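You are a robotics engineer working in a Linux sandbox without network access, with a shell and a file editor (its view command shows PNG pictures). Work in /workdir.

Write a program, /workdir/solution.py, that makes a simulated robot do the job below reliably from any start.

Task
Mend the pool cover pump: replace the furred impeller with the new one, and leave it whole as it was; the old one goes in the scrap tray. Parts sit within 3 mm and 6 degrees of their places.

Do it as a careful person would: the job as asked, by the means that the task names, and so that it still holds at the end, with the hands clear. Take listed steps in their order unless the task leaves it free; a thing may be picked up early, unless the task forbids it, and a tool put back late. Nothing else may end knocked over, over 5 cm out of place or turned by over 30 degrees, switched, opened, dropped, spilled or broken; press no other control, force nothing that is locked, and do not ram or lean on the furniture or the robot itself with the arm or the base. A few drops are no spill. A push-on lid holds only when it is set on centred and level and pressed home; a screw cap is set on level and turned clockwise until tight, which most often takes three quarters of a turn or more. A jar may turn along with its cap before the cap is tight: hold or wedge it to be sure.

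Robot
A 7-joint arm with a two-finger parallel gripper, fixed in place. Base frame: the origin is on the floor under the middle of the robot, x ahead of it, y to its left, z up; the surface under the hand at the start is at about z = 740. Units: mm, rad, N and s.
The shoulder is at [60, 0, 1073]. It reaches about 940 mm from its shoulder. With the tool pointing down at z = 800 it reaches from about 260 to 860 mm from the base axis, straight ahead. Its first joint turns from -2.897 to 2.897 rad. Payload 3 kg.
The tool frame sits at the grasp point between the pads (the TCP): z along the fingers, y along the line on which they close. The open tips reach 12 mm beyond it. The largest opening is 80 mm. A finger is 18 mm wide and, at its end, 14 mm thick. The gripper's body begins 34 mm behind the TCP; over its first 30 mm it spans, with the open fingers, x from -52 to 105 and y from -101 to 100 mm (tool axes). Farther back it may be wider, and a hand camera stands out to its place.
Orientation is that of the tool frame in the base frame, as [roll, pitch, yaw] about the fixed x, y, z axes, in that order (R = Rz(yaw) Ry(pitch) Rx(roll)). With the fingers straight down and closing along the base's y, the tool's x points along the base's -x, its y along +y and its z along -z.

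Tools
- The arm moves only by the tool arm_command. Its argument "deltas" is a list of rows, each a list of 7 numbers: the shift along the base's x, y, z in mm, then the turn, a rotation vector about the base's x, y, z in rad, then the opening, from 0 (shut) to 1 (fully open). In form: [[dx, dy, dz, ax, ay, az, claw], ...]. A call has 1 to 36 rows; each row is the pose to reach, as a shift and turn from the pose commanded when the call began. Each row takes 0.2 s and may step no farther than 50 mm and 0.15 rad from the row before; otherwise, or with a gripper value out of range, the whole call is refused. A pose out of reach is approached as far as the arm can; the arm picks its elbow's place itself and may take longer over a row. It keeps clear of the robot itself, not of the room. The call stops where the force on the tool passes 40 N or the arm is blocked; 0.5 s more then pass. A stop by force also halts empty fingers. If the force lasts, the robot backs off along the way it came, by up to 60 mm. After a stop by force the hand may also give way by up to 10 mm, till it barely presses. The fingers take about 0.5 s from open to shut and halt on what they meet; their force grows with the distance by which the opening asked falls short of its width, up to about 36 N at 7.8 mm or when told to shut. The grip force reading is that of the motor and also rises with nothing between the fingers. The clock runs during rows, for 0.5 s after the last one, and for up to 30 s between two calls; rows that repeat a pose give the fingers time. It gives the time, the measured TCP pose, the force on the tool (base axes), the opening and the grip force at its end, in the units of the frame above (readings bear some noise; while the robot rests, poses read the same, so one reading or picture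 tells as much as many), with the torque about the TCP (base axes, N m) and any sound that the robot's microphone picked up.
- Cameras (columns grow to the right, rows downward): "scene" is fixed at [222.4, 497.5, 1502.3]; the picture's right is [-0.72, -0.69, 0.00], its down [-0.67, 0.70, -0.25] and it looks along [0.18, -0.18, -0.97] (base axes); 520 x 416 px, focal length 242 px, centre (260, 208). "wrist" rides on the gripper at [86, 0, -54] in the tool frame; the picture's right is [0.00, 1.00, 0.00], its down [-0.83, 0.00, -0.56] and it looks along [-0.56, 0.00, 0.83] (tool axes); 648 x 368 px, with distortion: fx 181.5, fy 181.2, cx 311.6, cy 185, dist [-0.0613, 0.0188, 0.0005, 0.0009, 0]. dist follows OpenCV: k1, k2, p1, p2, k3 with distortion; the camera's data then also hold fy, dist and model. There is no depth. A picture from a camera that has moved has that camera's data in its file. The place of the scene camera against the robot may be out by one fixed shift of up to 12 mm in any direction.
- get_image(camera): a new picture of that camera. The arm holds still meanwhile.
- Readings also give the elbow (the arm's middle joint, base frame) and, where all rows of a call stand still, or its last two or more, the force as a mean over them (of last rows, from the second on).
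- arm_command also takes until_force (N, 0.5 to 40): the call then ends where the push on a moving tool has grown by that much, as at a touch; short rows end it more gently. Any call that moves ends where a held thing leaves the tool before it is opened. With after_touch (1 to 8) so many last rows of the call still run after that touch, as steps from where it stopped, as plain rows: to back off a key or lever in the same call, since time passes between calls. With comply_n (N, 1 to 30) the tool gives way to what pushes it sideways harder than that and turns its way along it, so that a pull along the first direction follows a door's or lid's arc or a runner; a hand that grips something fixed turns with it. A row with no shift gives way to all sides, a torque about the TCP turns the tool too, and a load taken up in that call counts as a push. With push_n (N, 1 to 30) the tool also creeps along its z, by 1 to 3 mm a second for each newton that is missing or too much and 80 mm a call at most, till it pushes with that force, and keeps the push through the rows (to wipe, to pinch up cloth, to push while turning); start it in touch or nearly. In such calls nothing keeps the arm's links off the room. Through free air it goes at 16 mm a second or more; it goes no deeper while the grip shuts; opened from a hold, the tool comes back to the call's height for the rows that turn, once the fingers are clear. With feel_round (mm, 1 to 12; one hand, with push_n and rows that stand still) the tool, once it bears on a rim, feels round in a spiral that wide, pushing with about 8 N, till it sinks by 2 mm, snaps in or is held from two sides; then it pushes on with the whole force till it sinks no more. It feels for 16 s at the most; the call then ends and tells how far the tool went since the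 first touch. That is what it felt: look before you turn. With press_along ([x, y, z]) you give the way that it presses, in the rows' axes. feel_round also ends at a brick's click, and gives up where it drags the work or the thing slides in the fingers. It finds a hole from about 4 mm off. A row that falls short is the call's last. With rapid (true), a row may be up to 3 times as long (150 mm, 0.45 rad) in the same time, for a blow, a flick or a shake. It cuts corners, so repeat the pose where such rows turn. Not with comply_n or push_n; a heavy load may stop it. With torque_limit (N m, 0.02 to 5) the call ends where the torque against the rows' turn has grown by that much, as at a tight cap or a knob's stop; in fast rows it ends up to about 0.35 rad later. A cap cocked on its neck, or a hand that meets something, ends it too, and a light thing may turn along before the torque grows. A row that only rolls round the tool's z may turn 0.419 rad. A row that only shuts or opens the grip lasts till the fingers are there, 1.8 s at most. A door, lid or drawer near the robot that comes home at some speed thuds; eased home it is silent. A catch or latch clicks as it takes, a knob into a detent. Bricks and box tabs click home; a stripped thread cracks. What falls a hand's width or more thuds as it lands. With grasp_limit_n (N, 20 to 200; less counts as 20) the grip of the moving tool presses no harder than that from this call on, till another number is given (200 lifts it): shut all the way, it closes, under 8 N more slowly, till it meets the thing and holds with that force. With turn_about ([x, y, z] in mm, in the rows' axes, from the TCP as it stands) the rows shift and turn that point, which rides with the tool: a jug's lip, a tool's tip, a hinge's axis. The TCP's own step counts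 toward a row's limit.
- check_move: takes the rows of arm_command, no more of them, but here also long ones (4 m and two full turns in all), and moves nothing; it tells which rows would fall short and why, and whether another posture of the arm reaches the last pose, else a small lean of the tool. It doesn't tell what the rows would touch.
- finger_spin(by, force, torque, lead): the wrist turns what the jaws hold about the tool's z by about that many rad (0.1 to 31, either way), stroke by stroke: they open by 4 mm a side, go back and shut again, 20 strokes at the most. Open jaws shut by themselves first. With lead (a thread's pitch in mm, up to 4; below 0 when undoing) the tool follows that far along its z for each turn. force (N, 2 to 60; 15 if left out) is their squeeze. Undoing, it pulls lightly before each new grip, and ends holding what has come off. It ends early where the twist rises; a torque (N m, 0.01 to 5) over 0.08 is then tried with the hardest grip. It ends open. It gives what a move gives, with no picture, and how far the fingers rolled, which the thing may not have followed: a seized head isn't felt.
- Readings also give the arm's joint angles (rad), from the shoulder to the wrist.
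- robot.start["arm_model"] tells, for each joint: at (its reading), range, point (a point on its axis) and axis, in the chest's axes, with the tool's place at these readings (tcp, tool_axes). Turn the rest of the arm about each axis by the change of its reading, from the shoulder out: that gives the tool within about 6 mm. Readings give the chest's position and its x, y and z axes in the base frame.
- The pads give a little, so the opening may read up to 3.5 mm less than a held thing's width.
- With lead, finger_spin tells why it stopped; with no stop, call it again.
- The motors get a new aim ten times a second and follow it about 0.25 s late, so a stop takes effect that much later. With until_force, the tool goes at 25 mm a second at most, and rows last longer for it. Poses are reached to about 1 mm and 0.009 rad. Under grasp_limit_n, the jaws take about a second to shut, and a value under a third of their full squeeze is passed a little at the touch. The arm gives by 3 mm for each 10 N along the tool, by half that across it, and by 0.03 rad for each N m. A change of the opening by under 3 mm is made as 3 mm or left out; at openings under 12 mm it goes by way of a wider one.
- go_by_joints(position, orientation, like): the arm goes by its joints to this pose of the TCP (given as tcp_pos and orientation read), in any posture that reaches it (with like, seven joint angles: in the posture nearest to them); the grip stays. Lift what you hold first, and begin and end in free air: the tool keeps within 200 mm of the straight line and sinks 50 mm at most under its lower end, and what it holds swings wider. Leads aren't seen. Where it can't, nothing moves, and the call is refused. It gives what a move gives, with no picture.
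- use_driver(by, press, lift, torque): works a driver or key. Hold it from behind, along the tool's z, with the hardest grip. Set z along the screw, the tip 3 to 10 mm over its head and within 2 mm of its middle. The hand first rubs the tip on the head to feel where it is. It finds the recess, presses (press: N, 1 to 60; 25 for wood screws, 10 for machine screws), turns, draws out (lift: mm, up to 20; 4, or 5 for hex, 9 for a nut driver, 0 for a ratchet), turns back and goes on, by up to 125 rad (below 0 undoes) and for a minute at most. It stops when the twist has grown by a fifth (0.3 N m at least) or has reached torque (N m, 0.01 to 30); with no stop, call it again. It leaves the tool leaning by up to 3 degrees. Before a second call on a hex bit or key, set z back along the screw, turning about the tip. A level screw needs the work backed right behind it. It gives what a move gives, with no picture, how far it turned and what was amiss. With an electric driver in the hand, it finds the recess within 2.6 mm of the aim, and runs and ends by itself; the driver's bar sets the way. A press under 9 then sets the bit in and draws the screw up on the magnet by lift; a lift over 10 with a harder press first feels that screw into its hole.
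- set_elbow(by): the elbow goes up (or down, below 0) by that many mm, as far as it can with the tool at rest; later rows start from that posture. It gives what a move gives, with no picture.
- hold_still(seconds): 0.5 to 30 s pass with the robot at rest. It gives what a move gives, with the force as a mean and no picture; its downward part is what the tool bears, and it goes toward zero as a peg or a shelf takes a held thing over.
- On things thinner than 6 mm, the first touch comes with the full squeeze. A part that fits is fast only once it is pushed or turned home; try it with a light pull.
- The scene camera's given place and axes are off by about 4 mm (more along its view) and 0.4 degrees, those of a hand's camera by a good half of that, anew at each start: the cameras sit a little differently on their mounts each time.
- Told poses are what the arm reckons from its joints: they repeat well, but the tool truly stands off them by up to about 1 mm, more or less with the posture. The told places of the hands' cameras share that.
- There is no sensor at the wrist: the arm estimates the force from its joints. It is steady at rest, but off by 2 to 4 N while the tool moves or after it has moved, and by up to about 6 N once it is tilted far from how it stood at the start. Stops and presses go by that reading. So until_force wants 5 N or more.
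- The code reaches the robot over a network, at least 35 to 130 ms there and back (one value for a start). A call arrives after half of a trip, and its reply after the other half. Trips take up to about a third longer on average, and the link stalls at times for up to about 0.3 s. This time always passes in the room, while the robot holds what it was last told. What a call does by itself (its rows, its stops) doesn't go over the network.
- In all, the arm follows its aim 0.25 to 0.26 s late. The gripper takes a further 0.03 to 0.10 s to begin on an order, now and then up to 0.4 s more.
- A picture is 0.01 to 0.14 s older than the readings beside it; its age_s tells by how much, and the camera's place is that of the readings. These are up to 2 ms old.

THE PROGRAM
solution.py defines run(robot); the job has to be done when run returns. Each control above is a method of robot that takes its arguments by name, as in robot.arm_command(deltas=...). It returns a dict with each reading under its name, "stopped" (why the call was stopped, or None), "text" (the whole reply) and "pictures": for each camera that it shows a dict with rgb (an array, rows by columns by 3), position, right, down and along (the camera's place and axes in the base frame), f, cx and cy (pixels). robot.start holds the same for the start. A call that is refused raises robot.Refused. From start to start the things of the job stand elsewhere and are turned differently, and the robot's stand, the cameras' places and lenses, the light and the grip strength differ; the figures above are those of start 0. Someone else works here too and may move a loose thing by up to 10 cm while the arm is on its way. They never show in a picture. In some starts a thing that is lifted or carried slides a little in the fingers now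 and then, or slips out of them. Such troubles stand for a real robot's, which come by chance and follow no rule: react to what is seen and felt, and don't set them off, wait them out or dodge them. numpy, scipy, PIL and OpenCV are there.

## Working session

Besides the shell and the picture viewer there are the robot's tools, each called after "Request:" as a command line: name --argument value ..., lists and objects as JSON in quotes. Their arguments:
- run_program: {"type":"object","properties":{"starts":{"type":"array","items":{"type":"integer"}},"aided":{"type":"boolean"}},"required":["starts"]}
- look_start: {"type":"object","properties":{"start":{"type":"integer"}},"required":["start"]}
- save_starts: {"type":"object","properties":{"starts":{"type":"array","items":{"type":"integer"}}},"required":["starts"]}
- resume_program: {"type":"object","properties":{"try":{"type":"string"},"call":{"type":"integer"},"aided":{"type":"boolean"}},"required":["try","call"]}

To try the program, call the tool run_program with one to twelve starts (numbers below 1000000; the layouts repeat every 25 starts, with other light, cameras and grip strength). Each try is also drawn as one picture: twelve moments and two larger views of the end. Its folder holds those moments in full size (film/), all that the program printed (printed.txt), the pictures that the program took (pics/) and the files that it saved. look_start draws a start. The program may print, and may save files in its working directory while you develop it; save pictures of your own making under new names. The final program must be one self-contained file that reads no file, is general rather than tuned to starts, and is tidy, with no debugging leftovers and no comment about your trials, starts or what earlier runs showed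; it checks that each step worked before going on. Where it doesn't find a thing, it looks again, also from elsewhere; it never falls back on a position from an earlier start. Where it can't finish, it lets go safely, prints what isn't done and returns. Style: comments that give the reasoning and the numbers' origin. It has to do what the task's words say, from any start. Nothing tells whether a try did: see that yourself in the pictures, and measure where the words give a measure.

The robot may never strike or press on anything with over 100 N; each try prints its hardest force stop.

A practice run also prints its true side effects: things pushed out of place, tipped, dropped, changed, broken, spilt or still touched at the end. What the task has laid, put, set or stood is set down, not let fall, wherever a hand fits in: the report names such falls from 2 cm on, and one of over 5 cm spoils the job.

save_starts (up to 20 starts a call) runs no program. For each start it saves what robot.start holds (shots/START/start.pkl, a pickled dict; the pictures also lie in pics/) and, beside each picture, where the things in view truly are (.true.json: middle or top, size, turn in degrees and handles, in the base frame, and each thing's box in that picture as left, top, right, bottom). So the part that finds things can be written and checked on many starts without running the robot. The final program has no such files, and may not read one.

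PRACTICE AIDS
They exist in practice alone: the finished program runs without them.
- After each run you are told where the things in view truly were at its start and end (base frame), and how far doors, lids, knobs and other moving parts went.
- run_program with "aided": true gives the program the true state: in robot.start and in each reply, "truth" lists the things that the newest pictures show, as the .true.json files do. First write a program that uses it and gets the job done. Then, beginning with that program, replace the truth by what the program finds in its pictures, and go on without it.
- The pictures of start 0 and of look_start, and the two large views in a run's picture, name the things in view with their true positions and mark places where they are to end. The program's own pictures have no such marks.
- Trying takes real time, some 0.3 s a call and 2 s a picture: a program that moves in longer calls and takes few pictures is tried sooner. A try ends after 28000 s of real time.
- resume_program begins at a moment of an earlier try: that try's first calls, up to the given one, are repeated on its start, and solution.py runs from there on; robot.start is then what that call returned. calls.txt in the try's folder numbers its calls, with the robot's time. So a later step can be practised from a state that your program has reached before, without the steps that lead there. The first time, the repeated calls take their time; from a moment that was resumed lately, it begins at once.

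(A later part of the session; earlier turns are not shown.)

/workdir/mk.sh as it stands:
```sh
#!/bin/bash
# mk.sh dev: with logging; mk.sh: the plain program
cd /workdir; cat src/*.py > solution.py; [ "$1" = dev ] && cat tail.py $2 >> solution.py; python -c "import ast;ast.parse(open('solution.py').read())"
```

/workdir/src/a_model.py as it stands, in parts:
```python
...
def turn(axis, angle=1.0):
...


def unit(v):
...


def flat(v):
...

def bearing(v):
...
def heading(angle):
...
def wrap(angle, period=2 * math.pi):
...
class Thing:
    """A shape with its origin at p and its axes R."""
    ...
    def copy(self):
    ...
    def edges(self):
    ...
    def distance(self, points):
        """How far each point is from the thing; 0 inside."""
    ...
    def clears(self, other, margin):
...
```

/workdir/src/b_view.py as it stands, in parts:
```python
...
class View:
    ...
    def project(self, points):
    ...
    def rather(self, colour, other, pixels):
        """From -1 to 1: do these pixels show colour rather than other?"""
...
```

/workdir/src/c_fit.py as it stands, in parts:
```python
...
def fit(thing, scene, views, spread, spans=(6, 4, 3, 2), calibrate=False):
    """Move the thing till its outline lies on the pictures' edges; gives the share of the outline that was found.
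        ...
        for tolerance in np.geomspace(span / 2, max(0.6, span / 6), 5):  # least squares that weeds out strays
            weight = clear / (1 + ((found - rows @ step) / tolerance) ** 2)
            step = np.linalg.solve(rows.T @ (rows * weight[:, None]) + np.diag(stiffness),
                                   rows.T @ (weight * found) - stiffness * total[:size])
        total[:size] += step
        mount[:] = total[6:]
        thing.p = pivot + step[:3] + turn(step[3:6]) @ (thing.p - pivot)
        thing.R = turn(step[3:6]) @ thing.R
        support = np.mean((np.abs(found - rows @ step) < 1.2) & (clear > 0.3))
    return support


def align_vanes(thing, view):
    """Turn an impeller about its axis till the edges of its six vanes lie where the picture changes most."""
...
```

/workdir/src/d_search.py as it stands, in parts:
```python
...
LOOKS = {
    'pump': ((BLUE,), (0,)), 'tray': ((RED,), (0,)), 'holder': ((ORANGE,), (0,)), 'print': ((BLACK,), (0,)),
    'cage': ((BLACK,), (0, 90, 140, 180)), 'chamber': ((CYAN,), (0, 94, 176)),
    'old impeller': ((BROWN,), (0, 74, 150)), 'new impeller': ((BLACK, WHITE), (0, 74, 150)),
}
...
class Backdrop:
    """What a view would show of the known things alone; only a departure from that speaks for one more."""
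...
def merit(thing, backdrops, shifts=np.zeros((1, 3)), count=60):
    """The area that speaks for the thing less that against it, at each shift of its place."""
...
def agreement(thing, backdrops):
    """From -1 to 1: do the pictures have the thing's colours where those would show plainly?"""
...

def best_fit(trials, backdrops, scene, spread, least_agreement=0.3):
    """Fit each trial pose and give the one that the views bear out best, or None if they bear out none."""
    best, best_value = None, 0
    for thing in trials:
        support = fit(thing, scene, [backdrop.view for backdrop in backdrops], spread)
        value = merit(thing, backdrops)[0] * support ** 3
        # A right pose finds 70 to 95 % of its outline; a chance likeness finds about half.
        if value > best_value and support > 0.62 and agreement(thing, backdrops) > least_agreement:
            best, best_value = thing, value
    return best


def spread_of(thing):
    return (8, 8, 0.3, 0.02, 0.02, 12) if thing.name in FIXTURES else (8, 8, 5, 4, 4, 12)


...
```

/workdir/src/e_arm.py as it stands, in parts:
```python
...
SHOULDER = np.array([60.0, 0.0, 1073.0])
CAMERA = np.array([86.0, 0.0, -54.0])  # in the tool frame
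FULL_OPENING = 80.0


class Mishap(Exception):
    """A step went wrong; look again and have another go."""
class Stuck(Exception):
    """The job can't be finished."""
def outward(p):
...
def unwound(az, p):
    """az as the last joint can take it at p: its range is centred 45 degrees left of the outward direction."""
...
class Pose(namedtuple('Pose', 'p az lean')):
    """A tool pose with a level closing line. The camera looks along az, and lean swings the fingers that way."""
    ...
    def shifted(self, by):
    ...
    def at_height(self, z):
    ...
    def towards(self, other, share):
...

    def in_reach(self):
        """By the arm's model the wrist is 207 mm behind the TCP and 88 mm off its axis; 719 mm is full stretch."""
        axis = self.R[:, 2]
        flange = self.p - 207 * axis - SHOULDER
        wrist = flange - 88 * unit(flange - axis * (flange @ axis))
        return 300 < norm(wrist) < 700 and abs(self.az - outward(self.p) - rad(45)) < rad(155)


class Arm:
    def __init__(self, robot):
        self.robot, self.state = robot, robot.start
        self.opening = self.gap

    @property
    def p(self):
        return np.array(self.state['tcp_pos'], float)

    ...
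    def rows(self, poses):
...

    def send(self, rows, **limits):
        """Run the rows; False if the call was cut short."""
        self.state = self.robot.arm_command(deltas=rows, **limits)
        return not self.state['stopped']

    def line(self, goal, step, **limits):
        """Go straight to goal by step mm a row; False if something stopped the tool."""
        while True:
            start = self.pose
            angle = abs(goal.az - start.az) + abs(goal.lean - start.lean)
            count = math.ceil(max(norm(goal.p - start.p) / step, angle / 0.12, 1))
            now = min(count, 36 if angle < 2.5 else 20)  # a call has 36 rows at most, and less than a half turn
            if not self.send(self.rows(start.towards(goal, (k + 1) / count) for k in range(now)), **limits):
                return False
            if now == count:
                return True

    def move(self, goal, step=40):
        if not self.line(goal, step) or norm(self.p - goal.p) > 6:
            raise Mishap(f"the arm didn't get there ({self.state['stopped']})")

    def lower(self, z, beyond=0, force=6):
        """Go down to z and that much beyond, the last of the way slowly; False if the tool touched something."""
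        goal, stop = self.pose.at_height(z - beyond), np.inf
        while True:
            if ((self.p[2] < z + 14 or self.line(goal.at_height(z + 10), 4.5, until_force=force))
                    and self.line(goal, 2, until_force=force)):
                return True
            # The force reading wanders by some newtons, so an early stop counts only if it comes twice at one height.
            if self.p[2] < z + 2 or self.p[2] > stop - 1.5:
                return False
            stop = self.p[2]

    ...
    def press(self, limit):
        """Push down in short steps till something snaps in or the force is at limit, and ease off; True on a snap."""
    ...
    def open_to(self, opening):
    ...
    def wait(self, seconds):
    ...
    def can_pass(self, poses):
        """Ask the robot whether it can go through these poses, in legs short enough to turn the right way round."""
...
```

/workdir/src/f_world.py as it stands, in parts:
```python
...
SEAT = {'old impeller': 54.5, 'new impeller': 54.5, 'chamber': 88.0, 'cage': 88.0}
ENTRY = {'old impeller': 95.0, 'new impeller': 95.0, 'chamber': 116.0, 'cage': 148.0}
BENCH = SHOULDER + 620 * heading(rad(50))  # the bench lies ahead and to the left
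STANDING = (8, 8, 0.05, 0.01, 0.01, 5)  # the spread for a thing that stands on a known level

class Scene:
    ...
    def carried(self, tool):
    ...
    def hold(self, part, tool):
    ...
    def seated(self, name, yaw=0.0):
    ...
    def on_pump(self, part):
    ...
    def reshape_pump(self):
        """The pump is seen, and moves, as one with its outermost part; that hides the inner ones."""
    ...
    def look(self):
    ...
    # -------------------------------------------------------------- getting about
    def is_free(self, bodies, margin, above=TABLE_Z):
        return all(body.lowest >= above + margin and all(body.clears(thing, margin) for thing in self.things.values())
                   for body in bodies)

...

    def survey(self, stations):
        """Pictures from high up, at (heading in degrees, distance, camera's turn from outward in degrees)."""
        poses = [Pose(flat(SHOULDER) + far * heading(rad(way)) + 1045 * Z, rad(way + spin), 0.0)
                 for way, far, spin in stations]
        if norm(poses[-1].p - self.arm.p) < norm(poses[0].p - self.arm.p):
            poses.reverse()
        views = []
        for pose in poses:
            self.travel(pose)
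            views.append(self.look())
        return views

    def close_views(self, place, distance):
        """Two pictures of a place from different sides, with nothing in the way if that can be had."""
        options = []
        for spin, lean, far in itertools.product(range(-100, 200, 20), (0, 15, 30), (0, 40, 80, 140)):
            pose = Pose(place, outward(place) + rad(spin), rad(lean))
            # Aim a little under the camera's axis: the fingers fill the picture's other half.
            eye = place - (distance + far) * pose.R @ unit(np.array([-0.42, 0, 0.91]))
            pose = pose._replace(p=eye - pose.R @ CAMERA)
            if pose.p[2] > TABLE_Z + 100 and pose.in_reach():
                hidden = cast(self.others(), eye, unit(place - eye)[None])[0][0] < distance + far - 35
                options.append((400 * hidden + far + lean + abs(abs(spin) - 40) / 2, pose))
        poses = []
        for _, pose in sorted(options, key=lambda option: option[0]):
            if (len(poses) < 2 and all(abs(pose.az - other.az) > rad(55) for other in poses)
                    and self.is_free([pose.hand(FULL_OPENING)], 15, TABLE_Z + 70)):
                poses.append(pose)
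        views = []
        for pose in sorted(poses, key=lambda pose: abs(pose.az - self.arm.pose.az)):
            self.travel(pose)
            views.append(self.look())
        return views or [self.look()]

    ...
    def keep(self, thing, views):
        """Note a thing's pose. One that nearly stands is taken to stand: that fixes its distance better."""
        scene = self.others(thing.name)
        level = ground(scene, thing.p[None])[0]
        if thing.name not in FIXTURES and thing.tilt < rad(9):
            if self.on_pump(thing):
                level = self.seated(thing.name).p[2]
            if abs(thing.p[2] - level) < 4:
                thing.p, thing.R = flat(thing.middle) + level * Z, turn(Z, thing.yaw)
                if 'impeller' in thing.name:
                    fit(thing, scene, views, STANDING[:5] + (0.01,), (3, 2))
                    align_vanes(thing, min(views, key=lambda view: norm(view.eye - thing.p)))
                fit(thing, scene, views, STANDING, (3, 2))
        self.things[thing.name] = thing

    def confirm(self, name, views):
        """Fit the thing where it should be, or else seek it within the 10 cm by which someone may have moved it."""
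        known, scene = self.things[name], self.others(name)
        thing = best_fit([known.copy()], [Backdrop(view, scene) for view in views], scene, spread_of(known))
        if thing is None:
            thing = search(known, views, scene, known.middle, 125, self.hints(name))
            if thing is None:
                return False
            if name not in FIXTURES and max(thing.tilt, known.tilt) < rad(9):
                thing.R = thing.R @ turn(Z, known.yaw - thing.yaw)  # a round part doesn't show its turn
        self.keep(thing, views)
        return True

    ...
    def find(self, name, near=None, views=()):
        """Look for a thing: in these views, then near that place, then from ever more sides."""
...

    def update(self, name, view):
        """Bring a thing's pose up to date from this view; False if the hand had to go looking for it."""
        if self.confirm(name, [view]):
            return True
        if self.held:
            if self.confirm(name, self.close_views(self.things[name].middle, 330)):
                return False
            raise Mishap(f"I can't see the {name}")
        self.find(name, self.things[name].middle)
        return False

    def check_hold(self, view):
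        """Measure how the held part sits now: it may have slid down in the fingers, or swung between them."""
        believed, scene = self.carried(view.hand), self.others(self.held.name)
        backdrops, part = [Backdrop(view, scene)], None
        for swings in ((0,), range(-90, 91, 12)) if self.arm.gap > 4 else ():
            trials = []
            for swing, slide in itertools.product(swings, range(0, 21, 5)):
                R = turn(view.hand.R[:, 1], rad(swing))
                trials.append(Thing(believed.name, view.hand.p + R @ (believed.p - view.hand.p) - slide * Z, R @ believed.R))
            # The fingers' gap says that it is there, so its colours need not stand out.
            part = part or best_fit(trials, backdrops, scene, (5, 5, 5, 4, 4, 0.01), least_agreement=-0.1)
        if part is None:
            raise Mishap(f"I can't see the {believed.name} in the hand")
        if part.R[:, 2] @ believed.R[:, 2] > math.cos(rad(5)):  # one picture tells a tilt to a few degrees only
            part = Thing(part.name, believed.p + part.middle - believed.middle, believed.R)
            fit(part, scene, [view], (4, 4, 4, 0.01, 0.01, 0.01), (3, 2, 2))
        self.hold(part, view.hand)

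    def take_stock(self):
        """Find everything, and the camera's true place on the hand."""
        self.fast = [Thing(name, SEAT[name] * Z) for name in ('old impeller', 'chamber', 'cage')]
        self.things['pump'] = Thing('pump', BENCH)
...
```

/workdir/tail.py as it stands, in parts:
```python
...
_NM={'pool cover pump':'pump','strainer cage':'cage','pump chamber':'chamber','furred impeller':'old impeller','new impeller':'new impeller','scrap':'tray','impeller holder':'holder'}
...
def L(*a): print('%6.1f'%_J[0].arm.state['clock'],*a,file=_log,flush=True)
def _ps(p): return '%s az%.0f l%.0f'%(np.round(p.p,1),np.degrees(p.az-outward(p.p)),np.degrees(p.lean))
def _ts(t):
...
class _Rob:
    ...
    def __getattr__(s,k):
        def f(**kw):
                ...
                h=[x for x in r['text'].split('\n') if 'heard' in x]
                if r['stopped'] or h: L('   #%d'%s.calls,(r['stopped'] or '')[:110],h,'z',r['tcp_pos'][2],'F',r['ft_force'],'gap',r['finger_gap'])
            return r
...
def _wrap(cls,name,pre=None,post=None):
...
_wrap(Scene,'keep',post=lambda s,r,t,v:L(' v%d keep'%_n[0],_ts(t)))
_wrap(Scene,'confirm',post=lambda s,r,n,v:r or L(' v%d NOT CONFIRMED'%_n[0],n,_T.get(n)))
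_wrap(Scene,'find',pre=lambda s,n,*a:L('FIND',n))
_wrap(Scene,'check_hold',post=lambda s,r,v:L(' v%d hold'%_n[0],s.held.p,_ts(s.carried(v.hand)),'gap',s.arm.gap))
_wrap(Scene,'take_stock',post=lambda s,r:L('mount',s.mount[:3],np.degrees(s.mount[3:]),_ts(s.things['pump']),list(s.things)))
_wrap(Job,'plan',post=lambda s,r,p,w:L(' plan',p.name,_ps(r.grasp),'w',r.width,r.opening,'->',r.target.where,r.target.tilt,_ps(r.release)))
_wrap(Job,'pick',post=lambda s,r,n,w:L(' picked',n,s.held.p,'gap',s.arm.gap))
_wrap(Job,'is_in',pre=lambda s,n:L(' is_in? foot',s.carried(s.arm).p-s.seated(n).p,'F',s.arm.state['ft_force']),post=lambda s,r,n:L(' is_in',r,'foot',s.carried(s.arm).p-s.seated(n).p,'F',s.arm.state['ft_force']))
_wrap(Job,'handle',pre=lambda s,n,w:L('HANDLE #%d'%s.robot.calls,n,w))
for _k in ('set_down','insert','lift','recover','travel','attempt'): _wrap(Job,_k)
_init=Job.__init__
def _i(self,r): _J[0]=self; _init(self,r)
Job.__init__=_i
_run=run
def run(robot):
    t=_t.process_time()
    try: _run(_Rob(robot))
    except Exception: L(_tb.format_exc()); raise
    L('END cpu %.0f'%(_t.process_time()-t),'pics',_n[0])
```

```bash
cd /workdir; cp -r src /tmp/src_v1; python - <<'EOF'
def sub(f,a,b,n=1):
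    s=open(f).read(); assert s.count(a)>=1,(f,a); open(f,'w').write(s.replace(a,b,n))
def between(f,a,b,new):
    s=open(f).read(); i=s.index(a); j=s.index(b,i) if b else len(s); open(f,'w').write(s[:i]+new+s[j:])
f='src/c_fit.py'
sub(f,'''        support = np.mean((np.abs(found - rows @ step) < 1.2) & (clear > 0.3))
''','''        # The pictures are good to about 1.2 pixels, the shapes to about 0.7 mm.
        support = np.mean((np.abs(found - rows @ step) < np.maximum(1.2, 0.7 * norm(rows[:, :3], axis=1))) & (clear > 0.3))
''')
f='src/d_search.py'
between(f,'def best_fit(','def spread_of','''def best_fit(trials, backdrops, scene, spread, expected=False):
    """Fit each trial pose and give the one that the views bear out best, or None if they bear out none."""
    best, best_value, views = None, -np.inf, [backdrop.view for backdrop in backdrops]
    for thing in trials:
        support = fit(thing, scene, views, spread)
        if 'impeller' in thing.name and support > 0.35:
            align_vanes(thing, min(views, key=lambda view: norm(view.eye - thing.p)))
            support = fit(thing, scene, views, spread, (3, 2))
        value = merit(thing, backdrops)[0] * support ** 3
        if value > best_value and support > 0.45:
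            # A right pose finds 70 to 95 % of its outline; a chance likeness finds about half. Where the thing is
            # expected, one kind of evidence will do: a white wheel has little colour, a black cage few clear edges.
            colours = agreement(thing, backdrops)
            if (support > 0.62 and colours > (-0.1 if expected else 0.3)) or (expected and colours > 0.7):
                best, best_value = thing, value
    return best


''')
f='src/e_arm.py'
between(f,'    def in_reach(self):','class Arm','''    def in_reach(self):
        """Whether the joints allow this pose with room to spare, with the elbow up. Lengths are the arm model's."""
        axis, out = self.R[:, 2], heading(outward(self.p))
        flange = self.p - 207 * axis - SHOULDER
        wrist = flange - 88 * unit(flange - axis * (flange @ axis))
        stretch, upper, fore = norm(wrist), 327, 393
        if not 300 < stretch < upper + fore - 20:
            return False
        # The sixth joint bends back by 33 degrees at most from the forearm, whose axis is 12 degrees off its line.
        forearm = (math.asin(wrist[2] / stretch) - rad(12)
                   - math.acos((stretch ** 2 + fore ** 2 - upper ** 2) / (2 * stretch * fore)))
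        bend = wrap(forearm - math.atan2(axis[2], axis @ out))
        return bend > rad(-20) and abs(self.az - outward(self.p) - rad(45)) < rad(155)


''')
between(f,'    def send(self','    def lower(','''    def send(self, rows, **limits):
        """Run the rows; False if the call was cut short."""
        gripping = self.opening == 0 and self.gap > SHUT
        self.state = self.robot.arm_command(deltas=rows, **limits)
        if gripping and self.gap < SHUT:
            raise Mishap("the fingers are empty")
        return not self.state['stopped']

    def follow(self, way, step, **limits):
        """Go through these poses by at most step mm and 0.12 rad a row; False if something stopped the tool."""
        poses = []
        for a, b in zip([self.pose, *way], way):
            count = math.ceil(max(norm(b.p - a.p) / step, (abs(b.az - a.az) + abs(b.lean - a.lean)) / 0.12, 0.1))
            poses += [a.towards(b, (k + 1) / count) for k in range(count)]
        # 24 rows stay under a half turn.
        return all(self.send(self.rows(poses[k:k + 24]), **limits) for k in range(0, len(poses), 24))

    def move(self, *way, step=40):
        if not self.follow(way, step) or norm(self.p - way[-1].p) > 6:
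            raise Mishap(f"the arm didn't get there ({self.state['stopped'] or 'out of reach'})")

''')
sub(f,'self.line(goal.at_height(z + 10), 4.5,','self.follow([goal.at_height(z + 10)], 4.5,')
sub(f,'self.line(goal, 2,','self.follow([goal], 2,')
sub(f,'FULL_OPENING = 80.0\n','FULL_OPENING = 80.0\nSHUT = 4.0  # nothing that the fingers are meant to hold is thinner\n')
f='src/f_world.py'
sub(f,'''BENCH = SHOULDER + 620 * heading(rad(50))  # the bench lies ahead and to the left
''','''ACROSS = heading(rad(45))  # the bench stands ahead and to the left; its near edge is 330 to 400 mm away
BENCH = 680 * ACROSS + TABLE_Z * Z
''')
between(f,'    def is_free(','    def survey(','''    def is_free(self, body, margin, above=TABLE_Z):
        return body.lowest >= above + margin and all(body.clears(thing, margin) for thing in self.things.values())

    def safe_height(self, pose, floor):
        """The least height, from the pose's own up, that is clear. A held part may slide by 12 mm, so it gets more."""
        while not (self.is_free(pose.hand(self.arm.gap), 9, floor)
                   and (not self.held or self.is_free(self.carried(pose), 16))):
            pose = pose.shifted(5 * Z)
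        return pose.p[2]

    def travel(self, goal):
        """Up, over and down to goal. A part is carried low and gently, so that it comes to no harm if it slips."""
        start = self.arm.pose
        extent = norm(flat(goal.p - start.p)) + 120 * (abs(goal.az - start.az) + abs(goal.lean - start.lean))
        # The empty hand passes over the height of any loose part (85 mm): one may stand where I haven't seen it.
        floor = TABLE_Z + (80 if extent > 60 and not self.held else 0)
        way = [start.towards(goal, share).at_height(min(start.p[2], goal.p[2]))
               for share in np.linspace(0, 1, 2 + int(extent / 20))]
        heights = np.array([self.safe_height(pose, floor) for pose in way])
        # Be up one step before an obstacle, stay up till one step after it, and don't dip between two.
        heights = np.max([heights, np.r_[heights[1:], goal.p[2]], np.r_[start.p[2], heights[:-1]]], axis=0)
        heights = np.minimum(np.maximum.accumulate(heights), np.maximum.accumulate(heights[::-1])[::-1])
        if not self.held:
            heights = np.maximum(heights, np.linspace(start.p[2], goal.p[2], len(way)))
        self.arm.move(*(pose.at_height(z) for pose, z in zip(way, heights)), goal, step=CARRY if self.held else 40)

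''')
sub(f,'STANDING = (','CARRY = 21  # mm a row\nSTANDING = (')
sub(f,'self.is_free([pose.hand(FULL_OPENING)], 15','self.is_free(pose.hand(FULL_OPENING), 15')
between(f,"                if 'impeller' in thing.name:\n                    fit(","                fit(thing, scene, views, STANDING, (3, 2))",'')
sub(f,"scene, spread_of(known))","scene, spread_of(known), expected=True)")
between(f,'    def update(','    def check_hold','''    def update(self, name, view):
        """Bring a thing's pose up to date from this view, or else go and look for it."""
        if self.confirm(name, [view]):
            return
        if not self.held:
            self.find(name, self.things[name].middle)
        elif not self.confirm(name, self.close_views(self.things[name].middle, 330)):
            raise Mishap(f"I can't see the {name}")

''')
between(f,'    def check_hold','    def take_stock','''    def check_hold(self, view):
        """Measure how the held part sits now: it may have slid down in the fingers, or swung between them."""
        believed, scene, tcp = self.carried(view.hand), self.others(self.held.name), view.hand.p
        backdrops = [Backdrop(view, scene)]
        for swings in ((0,), range(-90, 91, 12)):
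            trials = [Thing(believed.name, tcp + R @ (believed.p - tcp) - slide * Z, R @ believed.R)
                      for R in (turn(view.hand.R[:, 1], rad(swing)) for swing in swings) for slide in range(0, 21, 4)]
            part = best_fit(trials, backdrops, scene, (5, 5, 5, 4, 4, 4), expected=True)
            if part:
                break
        else:
            return  # the fingers' gap says that it is there, so touch has to tell the rest
        if part.R[:, 2] @ believed.R[:, 2] > math.cos(rad(5)):  # one picture tells a tilt to a few degrees only
            part = Thing(part.name, believed.p + part.middle - believed.middle, believed.R)
            fit(part, scene, [view], (4, 4, 4, 0.01, 0.01, 0.01), (3, 2, 2))
        self.hold(part, view.hand)

''')
EOF
cat > src/g_job.py <<'EOF'


# ------------------------------------------------------------------ planning
# Where on its axis each part may be taken (height of the TCP over its foot, width there), best first.
# The cage goes by its knob, since a pad can catch in its slots; the chamber by its wall, since the foam is soft.
# An impeller goes by its wheel: deep where there is room, by the vanes alone in the well, or by its magnet.
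WHEEL = ((45, 41), (50, 41), (55.5, 41), (57.5, 41), (20, 19))
GRIPS = {'cage': ((81, 21), (83, 21), (15, 65)), 'chamber': ((32, 57), (22, 57)),
         'old impeller': WHEEL, 'new impeller': WHEEL}
HOVER = 48  # from this far over a grasp the camera sees the whole part beyond the fingers

# A place for a part: its cost in planning, where, the point under the part's middle, and its tilt (None: as it is).
Target = namedtuple('Target', 'cost where spot tilt')
Plan = namedtuple('Plan', 'grasp width opening release target')


def strain(az, lean, p):
    """The hand works best looking outward and leaning a little that way."""
    return ((lean - rad(10)) / rad(20)) ** 2 + ((az - outward(p)) / rad(60)) ** 2


def lean_for(tilt, part, tool):
    """The lean at which a tool that holds the part as it does now gives it that tilt."""
    tipped = math.atan2(part.R[:, 2] @ heading(tool.az), part.R[2, 2])
    return tool.lean + (0 if tilt is None else tipped - math.copysign(tilt, tipped))


class Planner(Scene):
    def __init__(self, robot):
        super().__init__(robot)
        self.home_yaw = {}  # how each part was turned on the pump

    def parking_spots(self, name, near, away_from=None):
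        """Bare table close to near and well clear of everything else; the best few, with their costs."""
        along = np.cross(Z, ACROSS)
        spots = np.array([BENCH + a * ACROSS + b * along for a in range(-180, 61, 15) for b in range(-450, 451, 15)])
        spots = spots[norm((spots - SHOULDER)[:, :2], axis=1) < 740]
        # Away from the bench's edge is better, since a part that tips over rolls.
        cost = norm(spots - near, axis=1) / 130 + np.maximum((BENCH - spots) @ ACROSS - 80, 0) / 50
        for thing in self.others(name):
            room = np.min([thing.distance(spots + up * Z) for up in (5, 30, 60)], axis=0)
            # The open hand is 200 mm wide, so 125 mm to the next thing leaves room to take either of them.
            # The new impeller tips over easily, and standing it up again takes more.
            cost += np.maximum(125 - room, 0) / 10 + (room < 60) * 50
            cost += np.maximum(220 - room, 0) / {'new impeller': 50, away_from: 5}.get(thing.name, np.inf)
        ring = spots + np.array([r * heading(rad(a)) for r in (25, 70) for a in range(0, 360, 45)])[:, None]
        bare = np.max([view.rather(TABLE, GREY, view.project(ring)) * view.inside(view.project(ring))
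                       for view in self.overview], axis=0).mean(axis=0)
        cost += 10 * np.maximum(0.7 - bare, 0)
        found = []
        while len(found) < 4:
            found.append((cost.min(), spots[np.argmin(cost)]))
            cost[norm(spots - found[-1][1], axis=1) < 90] = np.inf
        return found

    def targets(self, part, where, away_from):
        """Where the part may go now. What can't get there in one go is set on the table first, more upright."""
        spots = self.parking_spots(part.name, part.middle, away_from)
        tilts = [rad(tilt) for tilt in LOOKS[part.name][1] if tilt == 0 or rad(tilt + 25) < part.tilt]
        found = [Target(30 + 40 * rank + cost, 'table', spot, tilt)
                 for rank, tilt in enumerate([*tilts, None]) for cost, spot in spots]
        if where == 'pump' and part.tilt < rad(30):
            found.append(Target(0, where, self.seated(part.name).p, 0))
        if where == 'tray':
            tray, tilt = self.things['tray'], 0 if part.tilt < rad(30) else None
            found += [Target((abs(a) + abs(b)) / 40, where, tray.p + tray.R @ (a, b, 4), tilt)
                      for a in (-24, 0, 24) for b in (-16, 0, 16)]
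        return found

    def grasps(self, part):
        """Each way to take the part, whatever is in the way: (cost, pose, width, whether it can be tipped so)."""
        if part.tilt > rad(9):
            ways = bearing(part.R[:, 2]) + np.radians((0, 180))
        elif 'impeller' in part.name:  # the pads close on two opposite vanes
            ways = part.yaw + np.radians(range(90, 450, 60))
        else:
            ways = outward(part.p) + np.radians(range(0, 360, 20))
        holds = [(3 * rank, part.at(height), width, ways, True)
                 for rank, (height, width) in enumerate(GRIPS[part.name])]
        if abs(part.tilt - rad(90)) < rad(25):
            # A lying part is safer a little way up between the pads; a short one can also be taken end to end.
            holds += [(cost - 2, p - 5 * Z, *rest) for cost, p, *rest in holds]
            if part.name != 'cage':
                holds.append((15, part.middle, 62, ways + rad(90), False))
        for cost, p, width, ways, tips in holds:
            for way, lean in itertools.product(ways, np.radians(range(-65, 61, 5))):
                pose = Pose(p, unwound(way, p), lean)
                if pose.in_reach() and pose.shifted(70 * Z).in_reach():
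                    yield cost + strain(pose.az, lean, p), pose, width, tips

    def turns(self, part, grasp, target):
        """The hand's headings and lean that give the part the target's tilt, and on the pump its old turn."""
        lean, ways = lean_for(target.tilt, part, grasp), outward(target.spot) + np.radians((0, -45, 45, 90, 180))
        if target.where == 'pump':
            ways = grasp.az + self.things['pump'].yaw + self.home_yaw[part.name] - part.yaw
            ways += np.radians(range(0, 360, 60) if 'impeller' in part.name else (0,))
        # A part that is left lying is easiest to take again with its top toward the robot.
        ahead = (target.tilt != 0 and target.where == 'table') * (part.R[:, 2] @ heading(grasp.az))
        for az in (unwound(way, target.spot) for way in ways) if abs(lean) < rad(66) else ():
            yield strain(az, lean, target.spot) + 6 * max(ahead * math.cos(az - outward(target.spot)), 0), az, lean

    def landing(self, target, az, lean):
        """The tool pose in which the held part rests on the target."""
        pose = Pose(np.zeros(3), az, lean)
        part = self.carried(pose)
        pose = pose.shifted(target.spot - flat(part.middle) - (part.p[2] if part.tilt < rad(3) else part.lowest) * Z)
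        if target.where == 'pump' and 'impeller' in part.name:
            # The fingertips can't follow into the collar. The last few mm the impeller slides down its well alone.
            tips = 12 * math.cos(lean) + 9 * abs(math.sin(lean))
            pose = pose.at_height(max(pose.p[2], TABLE_Z + ENTRY[part.name] + 2 + tips))
        return pose

    def room_to_open(self, pose, part, width):
        """An opening with which the hand can go straight down to pose, round the part, and up again; or None."""
        others = [thing for thing in self.things.values() if thing.name != part.name]

        def fits(gap, ups):
            return all(hand.lowest > TABLE_Z + 2 and hand.clears(part, 0.5) and all(hand.clears(t, 2) for t in others)
                       for hand in (pose.shifted(up * Z).hand(gap) for up in ups))

        if pose.in_reach() and fits(width + 6, (0,)):
            gaps = (min(gap, FULL_OPENING) for gap in (width + 22, width + 12, 70) if gap > width)
            return next((gap for gap in gaps if fits(gap, (0, 7, 16, 28, 45, 70))), None)
        return None

    def plan(self, part, where, away_from=None):
        """The cheapest pair of grasp and release that is clear of everything and that the arm can do; or None."""
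        targets, grasps = self.targets(part, where, away_from), list(self.grasps(part))
        options = sorted((cost + target.cost + extra, k, n, az, lean)
                         for k, (cost, grasp, _, tips) in enumerate(grasps)
                         for n, target in enumerate(targets) if tips or target.tilt is None
                         for extra, az, lean in self.turns(part, grasp, target))
        openings, refusals = {}, 0
        for _, k, n, az, lean in options:
            _, grasp, width, _ = grasps[k]
            if k not in openings:
                openings[k] = self.room_to_open(grasp, part, width)
            if not openings[k]:
                continue
            self.hold(part, grasp)
            release = self.landing(targets[n], az, lean)
            result, self.held = self.carried(release), None
            if not (release.shifted(70 * Z).in_reach() and self.room_to_open(release, result, width)):
                continue
            if self.arm.can_pass([pose.shifted(up * Z) for pose in (grasp, release) for up in (70, 0, 70)]):
                return Plan(grasp, width, openings[k], release, targets[n])
            refusals += 1
            if refusals % 3 == 0:  # most likely it is the grasp that is at fault
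                openings[k] = None
            if refusals > 40:
                break
        return None


# ------------------------------------------------------------------ handling the parts
PRESS = 35  # push fits take up to about 25 N, the force reading may be 6 N off, and a move stops at 40 N


class Hands(Planner):
    def __init__(self, robot):
        super().__init__(robot)
        self.placed = None  # the part that the hand has just put where it belongs
        self.lost = None  # a part that has fallen, as it was last known

    def refresh(self, name):
        """Look at a part from where the hand is; False if it is not about where it was thought to be."""
        before, view = self.things[name].copy(), self.look()
        if self.on_pump(before):
            pump = self.things['pump'].copy()
            self.update('pump', view)
            moved = self.things['pump'].R @ pump.R.T
            self.things[name] = Thing(name, self.things['pump'].p + moved @ (before.p - pump.p), moved @ before.R)
        self.update(name, view)
        now = self.things[name]
        return norm(now.middle - before.middle) < 7 and now.R[:, 2] @ before.R[:, 2] > math.cos(rad(12))

    def approach(self, name, where, away_from=None):
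        """Go over the part, till two looks agree on where it is. Gives the plan, or None if there is none."""
        settled = False
        for _ in range(6):
            plan = self.plan(self.things[name], where, away_from)
            if plan:
                self.arm.opening = plan.opening
                self.travel(plan.grasp.shifted(HOVER * Z))
            if settled or not plan:
                return plan
            settled = self.refresh(name)
        raise Mishap(f"the {name} keeps moving")

    def grasp(self, name, plan):
        part = self.things[name]
        self.arm.lower(plan.grasp.p[2], force=8)
        if self.arm.p[2] > plan.grasp.p[2] + 4:
            raise Mishap(f"the fingers met something over the {name}")

        # A last look with the part between the open fingers; from this close it is good to a fraction of a mm.
        self.confirm(name, [self.look()])
        shift = flat(self.things[name].middle - part.middle + plan.grasp.p - self.arm.p)
        if norm(shift) > 6 or self.things[name].R[:, 2] @ part.R[:, 2] < math.cos(rad(15)):
            raise Mishap(f"the {name} isn't between the fingers")
        if norm(shift) > 0.8:
            self.arm.follow([self.arm.pose.shifted(shift)], 2, until_force=8)
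        self.arm.open_to(0)
        if not 0.6 * plan.width < self.arm.gap < plan.width + 6:
            self.arm.open_to(plan.opening)
            raise Mishap(f"the fingers didn't close on the {name} as they should")
        self.hold(self.things.pop(name), self.arm)

    def lift(self):
        """The first 14 mm slowly: a push fit lets go within them, and the load must then be the part's alone."""
        start = self.arm.pose
        if not self.arm.follow([start.shifted(14 * Z)], 2) or self.arm.push < -12:
            self.arm.follow([start], 2)
            self.release(self.arm.gap + 20)
            raise Mishap("the part didn't come free")

    def release(self, opening):
        """Open, and rise to where the part can be seen."""
        self.things[self.held.name], self.held = self.carried(self.arm), None
        self.arm.open_to(opening)
        self.arm.move(self.arm.pose.shifted(HOVER * Z), step=12)

    def aim(self, target):
        """The landing pose for the part as it now sits in the hand."""
        pose = self.arm.pose
        landing = self.landing(target, pose.az, lean_for(target.tilt, self.carried(self.arm), pose))
        if abs(landing.lean - pose.lean) < rad(3) or landing.in_reach() and self.is_free(landing.hand(self.arm.gap), 1):
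            return landing
        return self.landing(target, pose.az, pose.lean)

    def set_down(self, target, pose, width):
        """Carry the part to its place on the table or in the tray, and let go once it touches."""
        name = self.held.name
        self.travel(pose.shifted(36 * Z))
        view = self.look()
        self.check_hold(view)
        if target.where == 'tray':
            tray = self.things['tray'].copy()
            self.update('tray', view)
            target = target._replace(spot=self.things['tray'].p + self.things['tray'].R @ ((target.spot - tray.p) @ tray.R))
        landing = self.aim(target)
        self.travel(landing.shifted(24 * Z))
        if self.arm.lower(landing.p[2], beyond=8):
            raise Mishap(f"the {name} touched nothing")
        if self.arm.p[2] > landing.p[2] + 15:  # more than a slide in the fingers would explain
            self.check_hold(self.look())
            if self.carried(self.arm).lowest > target.spot[2] + 8:
                raise Mishap(f"something is in the {name}'s way")
        self.release(self.room_to_open(self.arm.pose.shifted(2 * Z), self.carried(self.arm), width) or width + 12)
        self.update(name, self.look())

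    def insert(self, target, pose):
        """Lower the held part onto its seat. Where it catches on a rim, try again a little to each side."""
        name = self.held.name

        def over_entry(tool, by):
            return tool.shifted((TABLE_Z + ENTRY[name] + by - self.carried(tool).p[2]) * Z)

        # The fits leave about 2 mm of play, and the pictures are least sure along the camera's heading.
        for ahead, left in ((0, 0), (0, 0), (1.6, 0), (-1.6, 0), (0, 1.6), (0, -1.6), (3, 0), (-3, 0)):
            self.travel(over_entry(pose, 18))
            view = self.look()
            self.check_hold(view)
            self.update('pump', view)
            target = target._replace(spot=self.seated(name).p + turn(Z, pose.az) @ (ahead, left, 0))
            pose = self.aim(target)
            self.travel(over_entry(pose, 18))
            self.arm.move(self.arm.pose.shifted(flat(target.spot - self.carried(self.arm).p)), step=2)
            self.arm.lower(pose.p[2], beyond=0 if 'impeller' in name else 4)
            if self.is_in(name):
                return
        raise Mishap(f"the {name} won't go onto its seat")

    def is_in(self, name):
        """After lowering: is the held part on its seat, and if it is a push fit, has it snapped home?"""
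        # An impeller is safe once half its magnet is in the well. A chamber that has caught stands 4 mm high.
        seat = self.seated(name).p[2]
        limit = seat + (18 if 'impeller' in name else 3)
        if self.carried(self.arm).p[2] > limit:
            self.check_hold(self.look())  # an early touch may only mean that it has slid down in the fingers
            if self.carried(self.arm).p[2] > limit + 2:
                return False
        if 'impeller' not in name:
            if self.arm.p[2] - seat > GRIPS[name][0][0] + 9:
                return True  # too little of it is left between the pads to press by; it is taken anew
            if not self.arm.press(PRESS):
                return False
        self.placed = name
        return True

    def handle(self, name, where, away_from=None):
        """One move of the part toward where it is wanted; False if I see no way to take it."""
        plan = self.approach(name, where, away_from)
        if not plan:
            return False
        self.grasp(name, plan)
        self.placed = None
        self.lift()
        if plan.target.where == 'pump':
            self.insert(plan.target, plan.release)
            self.release(min(plan.width + 20, FULL_OPENING))
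            self.refresh(name)
        else:
            self.set_down(plan.target, plan.release, plan.width)
            self.placed = name if plan.target.where == 'tray' else None
        return True

    def bring(self, name, where):
        """Move the part toward where it is wanted, or else make room for that."""
        if self.handle(name, where):
            return
        part = self.things[name]
        for other in sorted(self.others(name), key=lambda thing: norm(thing.middle - part.middle)):
            if other.name in GRIPS and other.lowest < TABLE_Z + 20 and not self.in_tray(other) and not other.clears(part, 150):
                if self.handle(other.name, 'table', away_from=name):
                    return
        self.lost = part
        raise Mishap(f"I see no way to take the {name}")

    def in_tray(self, part):
        tray = self.things['tray']
        inside = (part.middle - tray.p) @ tray.R
        return abs(inside[0]) < 56 and abs(inside[1]) < 46 and part.lowest < TABLE_Z + 10

    def recover(self):
        """After a mishap: put down what is still held, or note what has fallen, and rise clear."""
        self.arm.wait(3)  # what fell may still be rolling
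        if self.held and self.arm.gap > SHUT:
            self.arm.follow([self.arm.pose.shifted(20 * Z)], 4)
            target = Target(0, 'table', self.parking_spots(self.held.name, self.arm.p)[0][1], None)
            pose = self.landing(target, outward(target.spot), rad(10))
            return self.set_down(target, pose, self.arm.gap)
        if self.held:
            self.lost, self.held = self.carried(self.arm), None
        if self.arm.gap < SHUT:
            self.arm.open_to(30)
        self.arm.follow([self.arm.pose.at_height(min(self.arm.p[2] + 70, 1045))], 12)
        self.arm.open_to(FULL_OPENING)


# ------------------------------------------------------------------ the job
class Job(Hands):
    """Each step does one move at most and gives True once a look has shown that it is done."""

    def loosen(self, name):
        """From now on this part is a thing of its own."""
        if self.fast and self.fast[-1].name == name:
            self.fast.pop()
            self.things[name] = self.seated(name)
            self.reshape_pump()

    def take_off(self, name):
        self.loosen(name)
        self.home_yaw[name] = 0.0
        if self.things[name].lowest < TABLE_Z + 20:
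            return True
        self.bring(name, 'table')

    def scrap(self, name):
        self.loosen(name)
        if 'new impeller' not in self.home_yaw:
            self.approach(name, 'tray')
            self.home_yaw['new impeller'] = self.things[name].yaw - self.things['pump'].yaw
        if self.in_tray(self.things[name]):  # if it fell in, it is set down properly where the fingers can get at it
            return self.placed == name or not self.handle(name, 'tray')
        self.bring(name, 'tray')

    def put_on(self, name):
        part, pump = self.things[name], self.things['pump']
        if self.placed == name and norm(part.p - self.seated(name).p) < 3 and part.tilt < rad(6):
            self.fast.append(Thing(name, SEAT[name] * Z, pump.R.T @ self.things.pop(name).R))
            self.reshape_pump()
            return True
        self.bring(name, 'pump')

    def attempt(self, step, *names):
        failed = False
        for _ in range(24):
            try:
                if failed:
                    self.recover()
                failed = False
                if self.lost:
                    self.find(self.lost.name, self.lost.middle, [self.look()])
                    self.lost = None
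                if step(*names):
                    return
            except (Mishap, self.robot.Refused) as mishap:
                print(f"{mishap}; trying again")
                failed = True
        raise Stuck("it failed too often")

    def mend(self):
        self.todo = [("find the things", self.take_stock), ("take off the cage", self.take_off, 'cage'),
                     ("take off the chamber", self.take_off, 'chamber'),
                     ("put the old impeller in the tray", self.scrap, 'old impeller'),
                     ("fit the new impeller", self.put_on, 'new impeller'),
                     ("refit the chamber", self.put_on, 'chamber'), ("refit the cage", self.put_on, 'cage')]
        while self.todo:
            self.attempt(*self.todo[0][1:])
            self.todo.pop(0)


def run(robot):
    job = Job(robot)
    try:
        job.mend()
        print("The pump is mended.")
    except Stuck as reason:
        print(f"Stopped: {reason}. Not done: {'; '.join(step[0] for step in job.todo)}.")
    job.recover()
EOF
python - <<'EOF'
s=open('/workdir/tail.py').read()
a=s.index("_wrap(Scene,'check_hold'"); b=s.index("_init=Job.__init__")
s=s[:a]+'''_wrap(Scene,'check_hold',post=lambda s,r,v:L(' v%d hold'%_n[0],s.held.p,_ts(s.carried(v.hand)),'gap',s.arm.gap))
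_wrap(Scene,'take_stock',post=lambda s,r:L('mount',s.mount[:3],np.degrees(s.mount[3:]),_ts(s.things['pump']),'MISSING' if len(s.things)<5 else '',list(s.things)))
_wrap(Planner,'plan',post=lambda s,r,p,*a:L(' plan',p.name,_ps(r.grasp),'w',r.width,r.opening,'->',r.target.where,r.target.tilt and round(np.degrees(r.target.tilt)),_ps(r.release)) if r else L(' NO PLAN',_ts(p)))
_wrap(Hands,'grasp',post=lambda s,r,n,w:L(' picked',n,s.held.p,'gap',s.arm.gap))
_wrap(Hands,'is_in',post=lambda s,r,n:L(' is_in',r,'foot',s.carried(s.arm).p-s.seated(n).p,'F',s.arm.state['ft_force']))
_wrap(Hands,'handle',pre=lambda s,n,w,**k:L('HANDLE #%d'%s.robot.calls,n,w,k or ''))
for _k in ('set_down','insert','lift','recover','travel','attempt','bring','approach'): _wrap(Job,_k)
def _mv(self,*way,_f=Arm.move,**k):
    try: _f(self,*way,**k)
    except Mishap as e:
        if 'get there' in str(e): L('   move to',_ps(way[-1]),'ended',_ps(self.pose),self.state['joint angles'],[x for x in self.state['text'].split('\\n') if 'reach' in x])
        raise
Arm.move=_mv
'''+s[b:]
s=s.replace("n,_T.get(n)))","n,_ts(s.things[n])))").replace("(r['stopped'] or '')[:110]","(r['stopped'] or '').replace('the force on the tool changed by as much as was asked','TOUCH').split(';')[0][:90]")
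open('/workdir/tail.py','w').write(s)
open('/workdir/inj.py','w').write('''
# ---- development: let go of the part at random moments, to practise the recovery
RATE,MOST=0.012,4
_rng=[None]; _drops=[0]
def _inj(self,deltas,**k):
    J=_J[0]; plain=self.__getattr__('arm_command')
    if _rng[0] is None: _rng[0]=np.random.default_rng(int(sum(self.start['pictures']['wrist']['rgb'][::7,::7].ravel().astype(int)))+SEED)
    if J.held and J.arm.opening==0 and not k and _drops[0]<MOST and len(deltas)>3:
        d=np.array(deltas); v=norm(np.diff(np.vstack([np.zeros(3),d[:,:3]]),axis=0),axis=1)
        hit=np.flatnonzero(_rng[0].random(len(d))<RATE*v/20*WEIGHT.get(J.held.name,1))
        if len(hit):
            i=hit[0]; _drops[0]+=1; d[i:,6]=min((J.arm.gap+10)/80,1); t=J.carried(J.arm); name=t.name
            at=t.p+d[i,:3]; vel=(d[i,:3]-(d[i-1,:3] if i else 0))*5
            plain(deltas=d[:i+2].tolist()); r=plain(deltas=[[0,0,0,0,0,0,0]]*3)
            self.r.hold_still(seconds=3); self.calls+=2
            tr={_NM.get(x['name']):x for x in self.r.get_image(camera='scene').get('truth',[])}.get(name)
            pp=J.things['pump'].p
            L('DROP',name,'off pump',at-pp,'vel',vel,'tilt %.0f'%np.degrees(t.tilt),'->',tr and (np.array(tr['centre'])-pp,tr['tilt'],'went %.0f'%norm(flat(tr['centre']-at))))
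            r['stopped']='the held thing left the tool'
            return r
    return plain(deltas=deltas,**k)
_Rob.arm_command=_inj
SEED=0
WEIGHT={'cage':2,'chamber':2}
''')
EOF
./mk.sh dev inj.py; cat > /tmp/a.py <<'EOF'
import sys,json; sys.path.insert(0,'/workdir')
from dv import *
def bend(self):
        axis, out = self.R[:, 2], heading(outward(self.p))
        flange = self.p - 207 * axis - SHOULDER
        wrist = flange - 88 * unit(flange - axis * (flange @ axis))
        stretch, upper, fore = norm(wrist), 327, 393
        forearm = (math.asin(wrist[2] / stretch) - rad(12)
                   - math.acos((stretch ** 2 + fore ** 2 - upper ** 2) / (2 * stretch * fore)))
        return wrap(forearm - math.atan2(axis[2], axis @ out)),stretch
p=np.array([392.1,413.4,841.3]); print(bend(Pose(p,outward(p),0.675)),-0.574)
p=np.array([265.2,420.2,1043.8]); print(bend(Pose(p,outward(p),0)),0.971)
for r in (450,550,650,750):
    p=flat(SHOULDER)+r*X+780*Z; print(r,[l for l in range(-65,66,5) if Pose(p,0,rad(l)).in_reach()][::1][0::100],max(l for l in range(-65,66,5) if Pose(p,0,rad(l)).in_reach()))
EOF
python /tmp/a.py
```

```text
(-0.5733108341769078, np.float64(354.98542294264513)) -0.574
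(0.9730080964891732, np.float64(419.2010914102787)) 0.971
450 [-65] 20
550 [-60] 25
650 [-30] 35
750 [-5] 40
```

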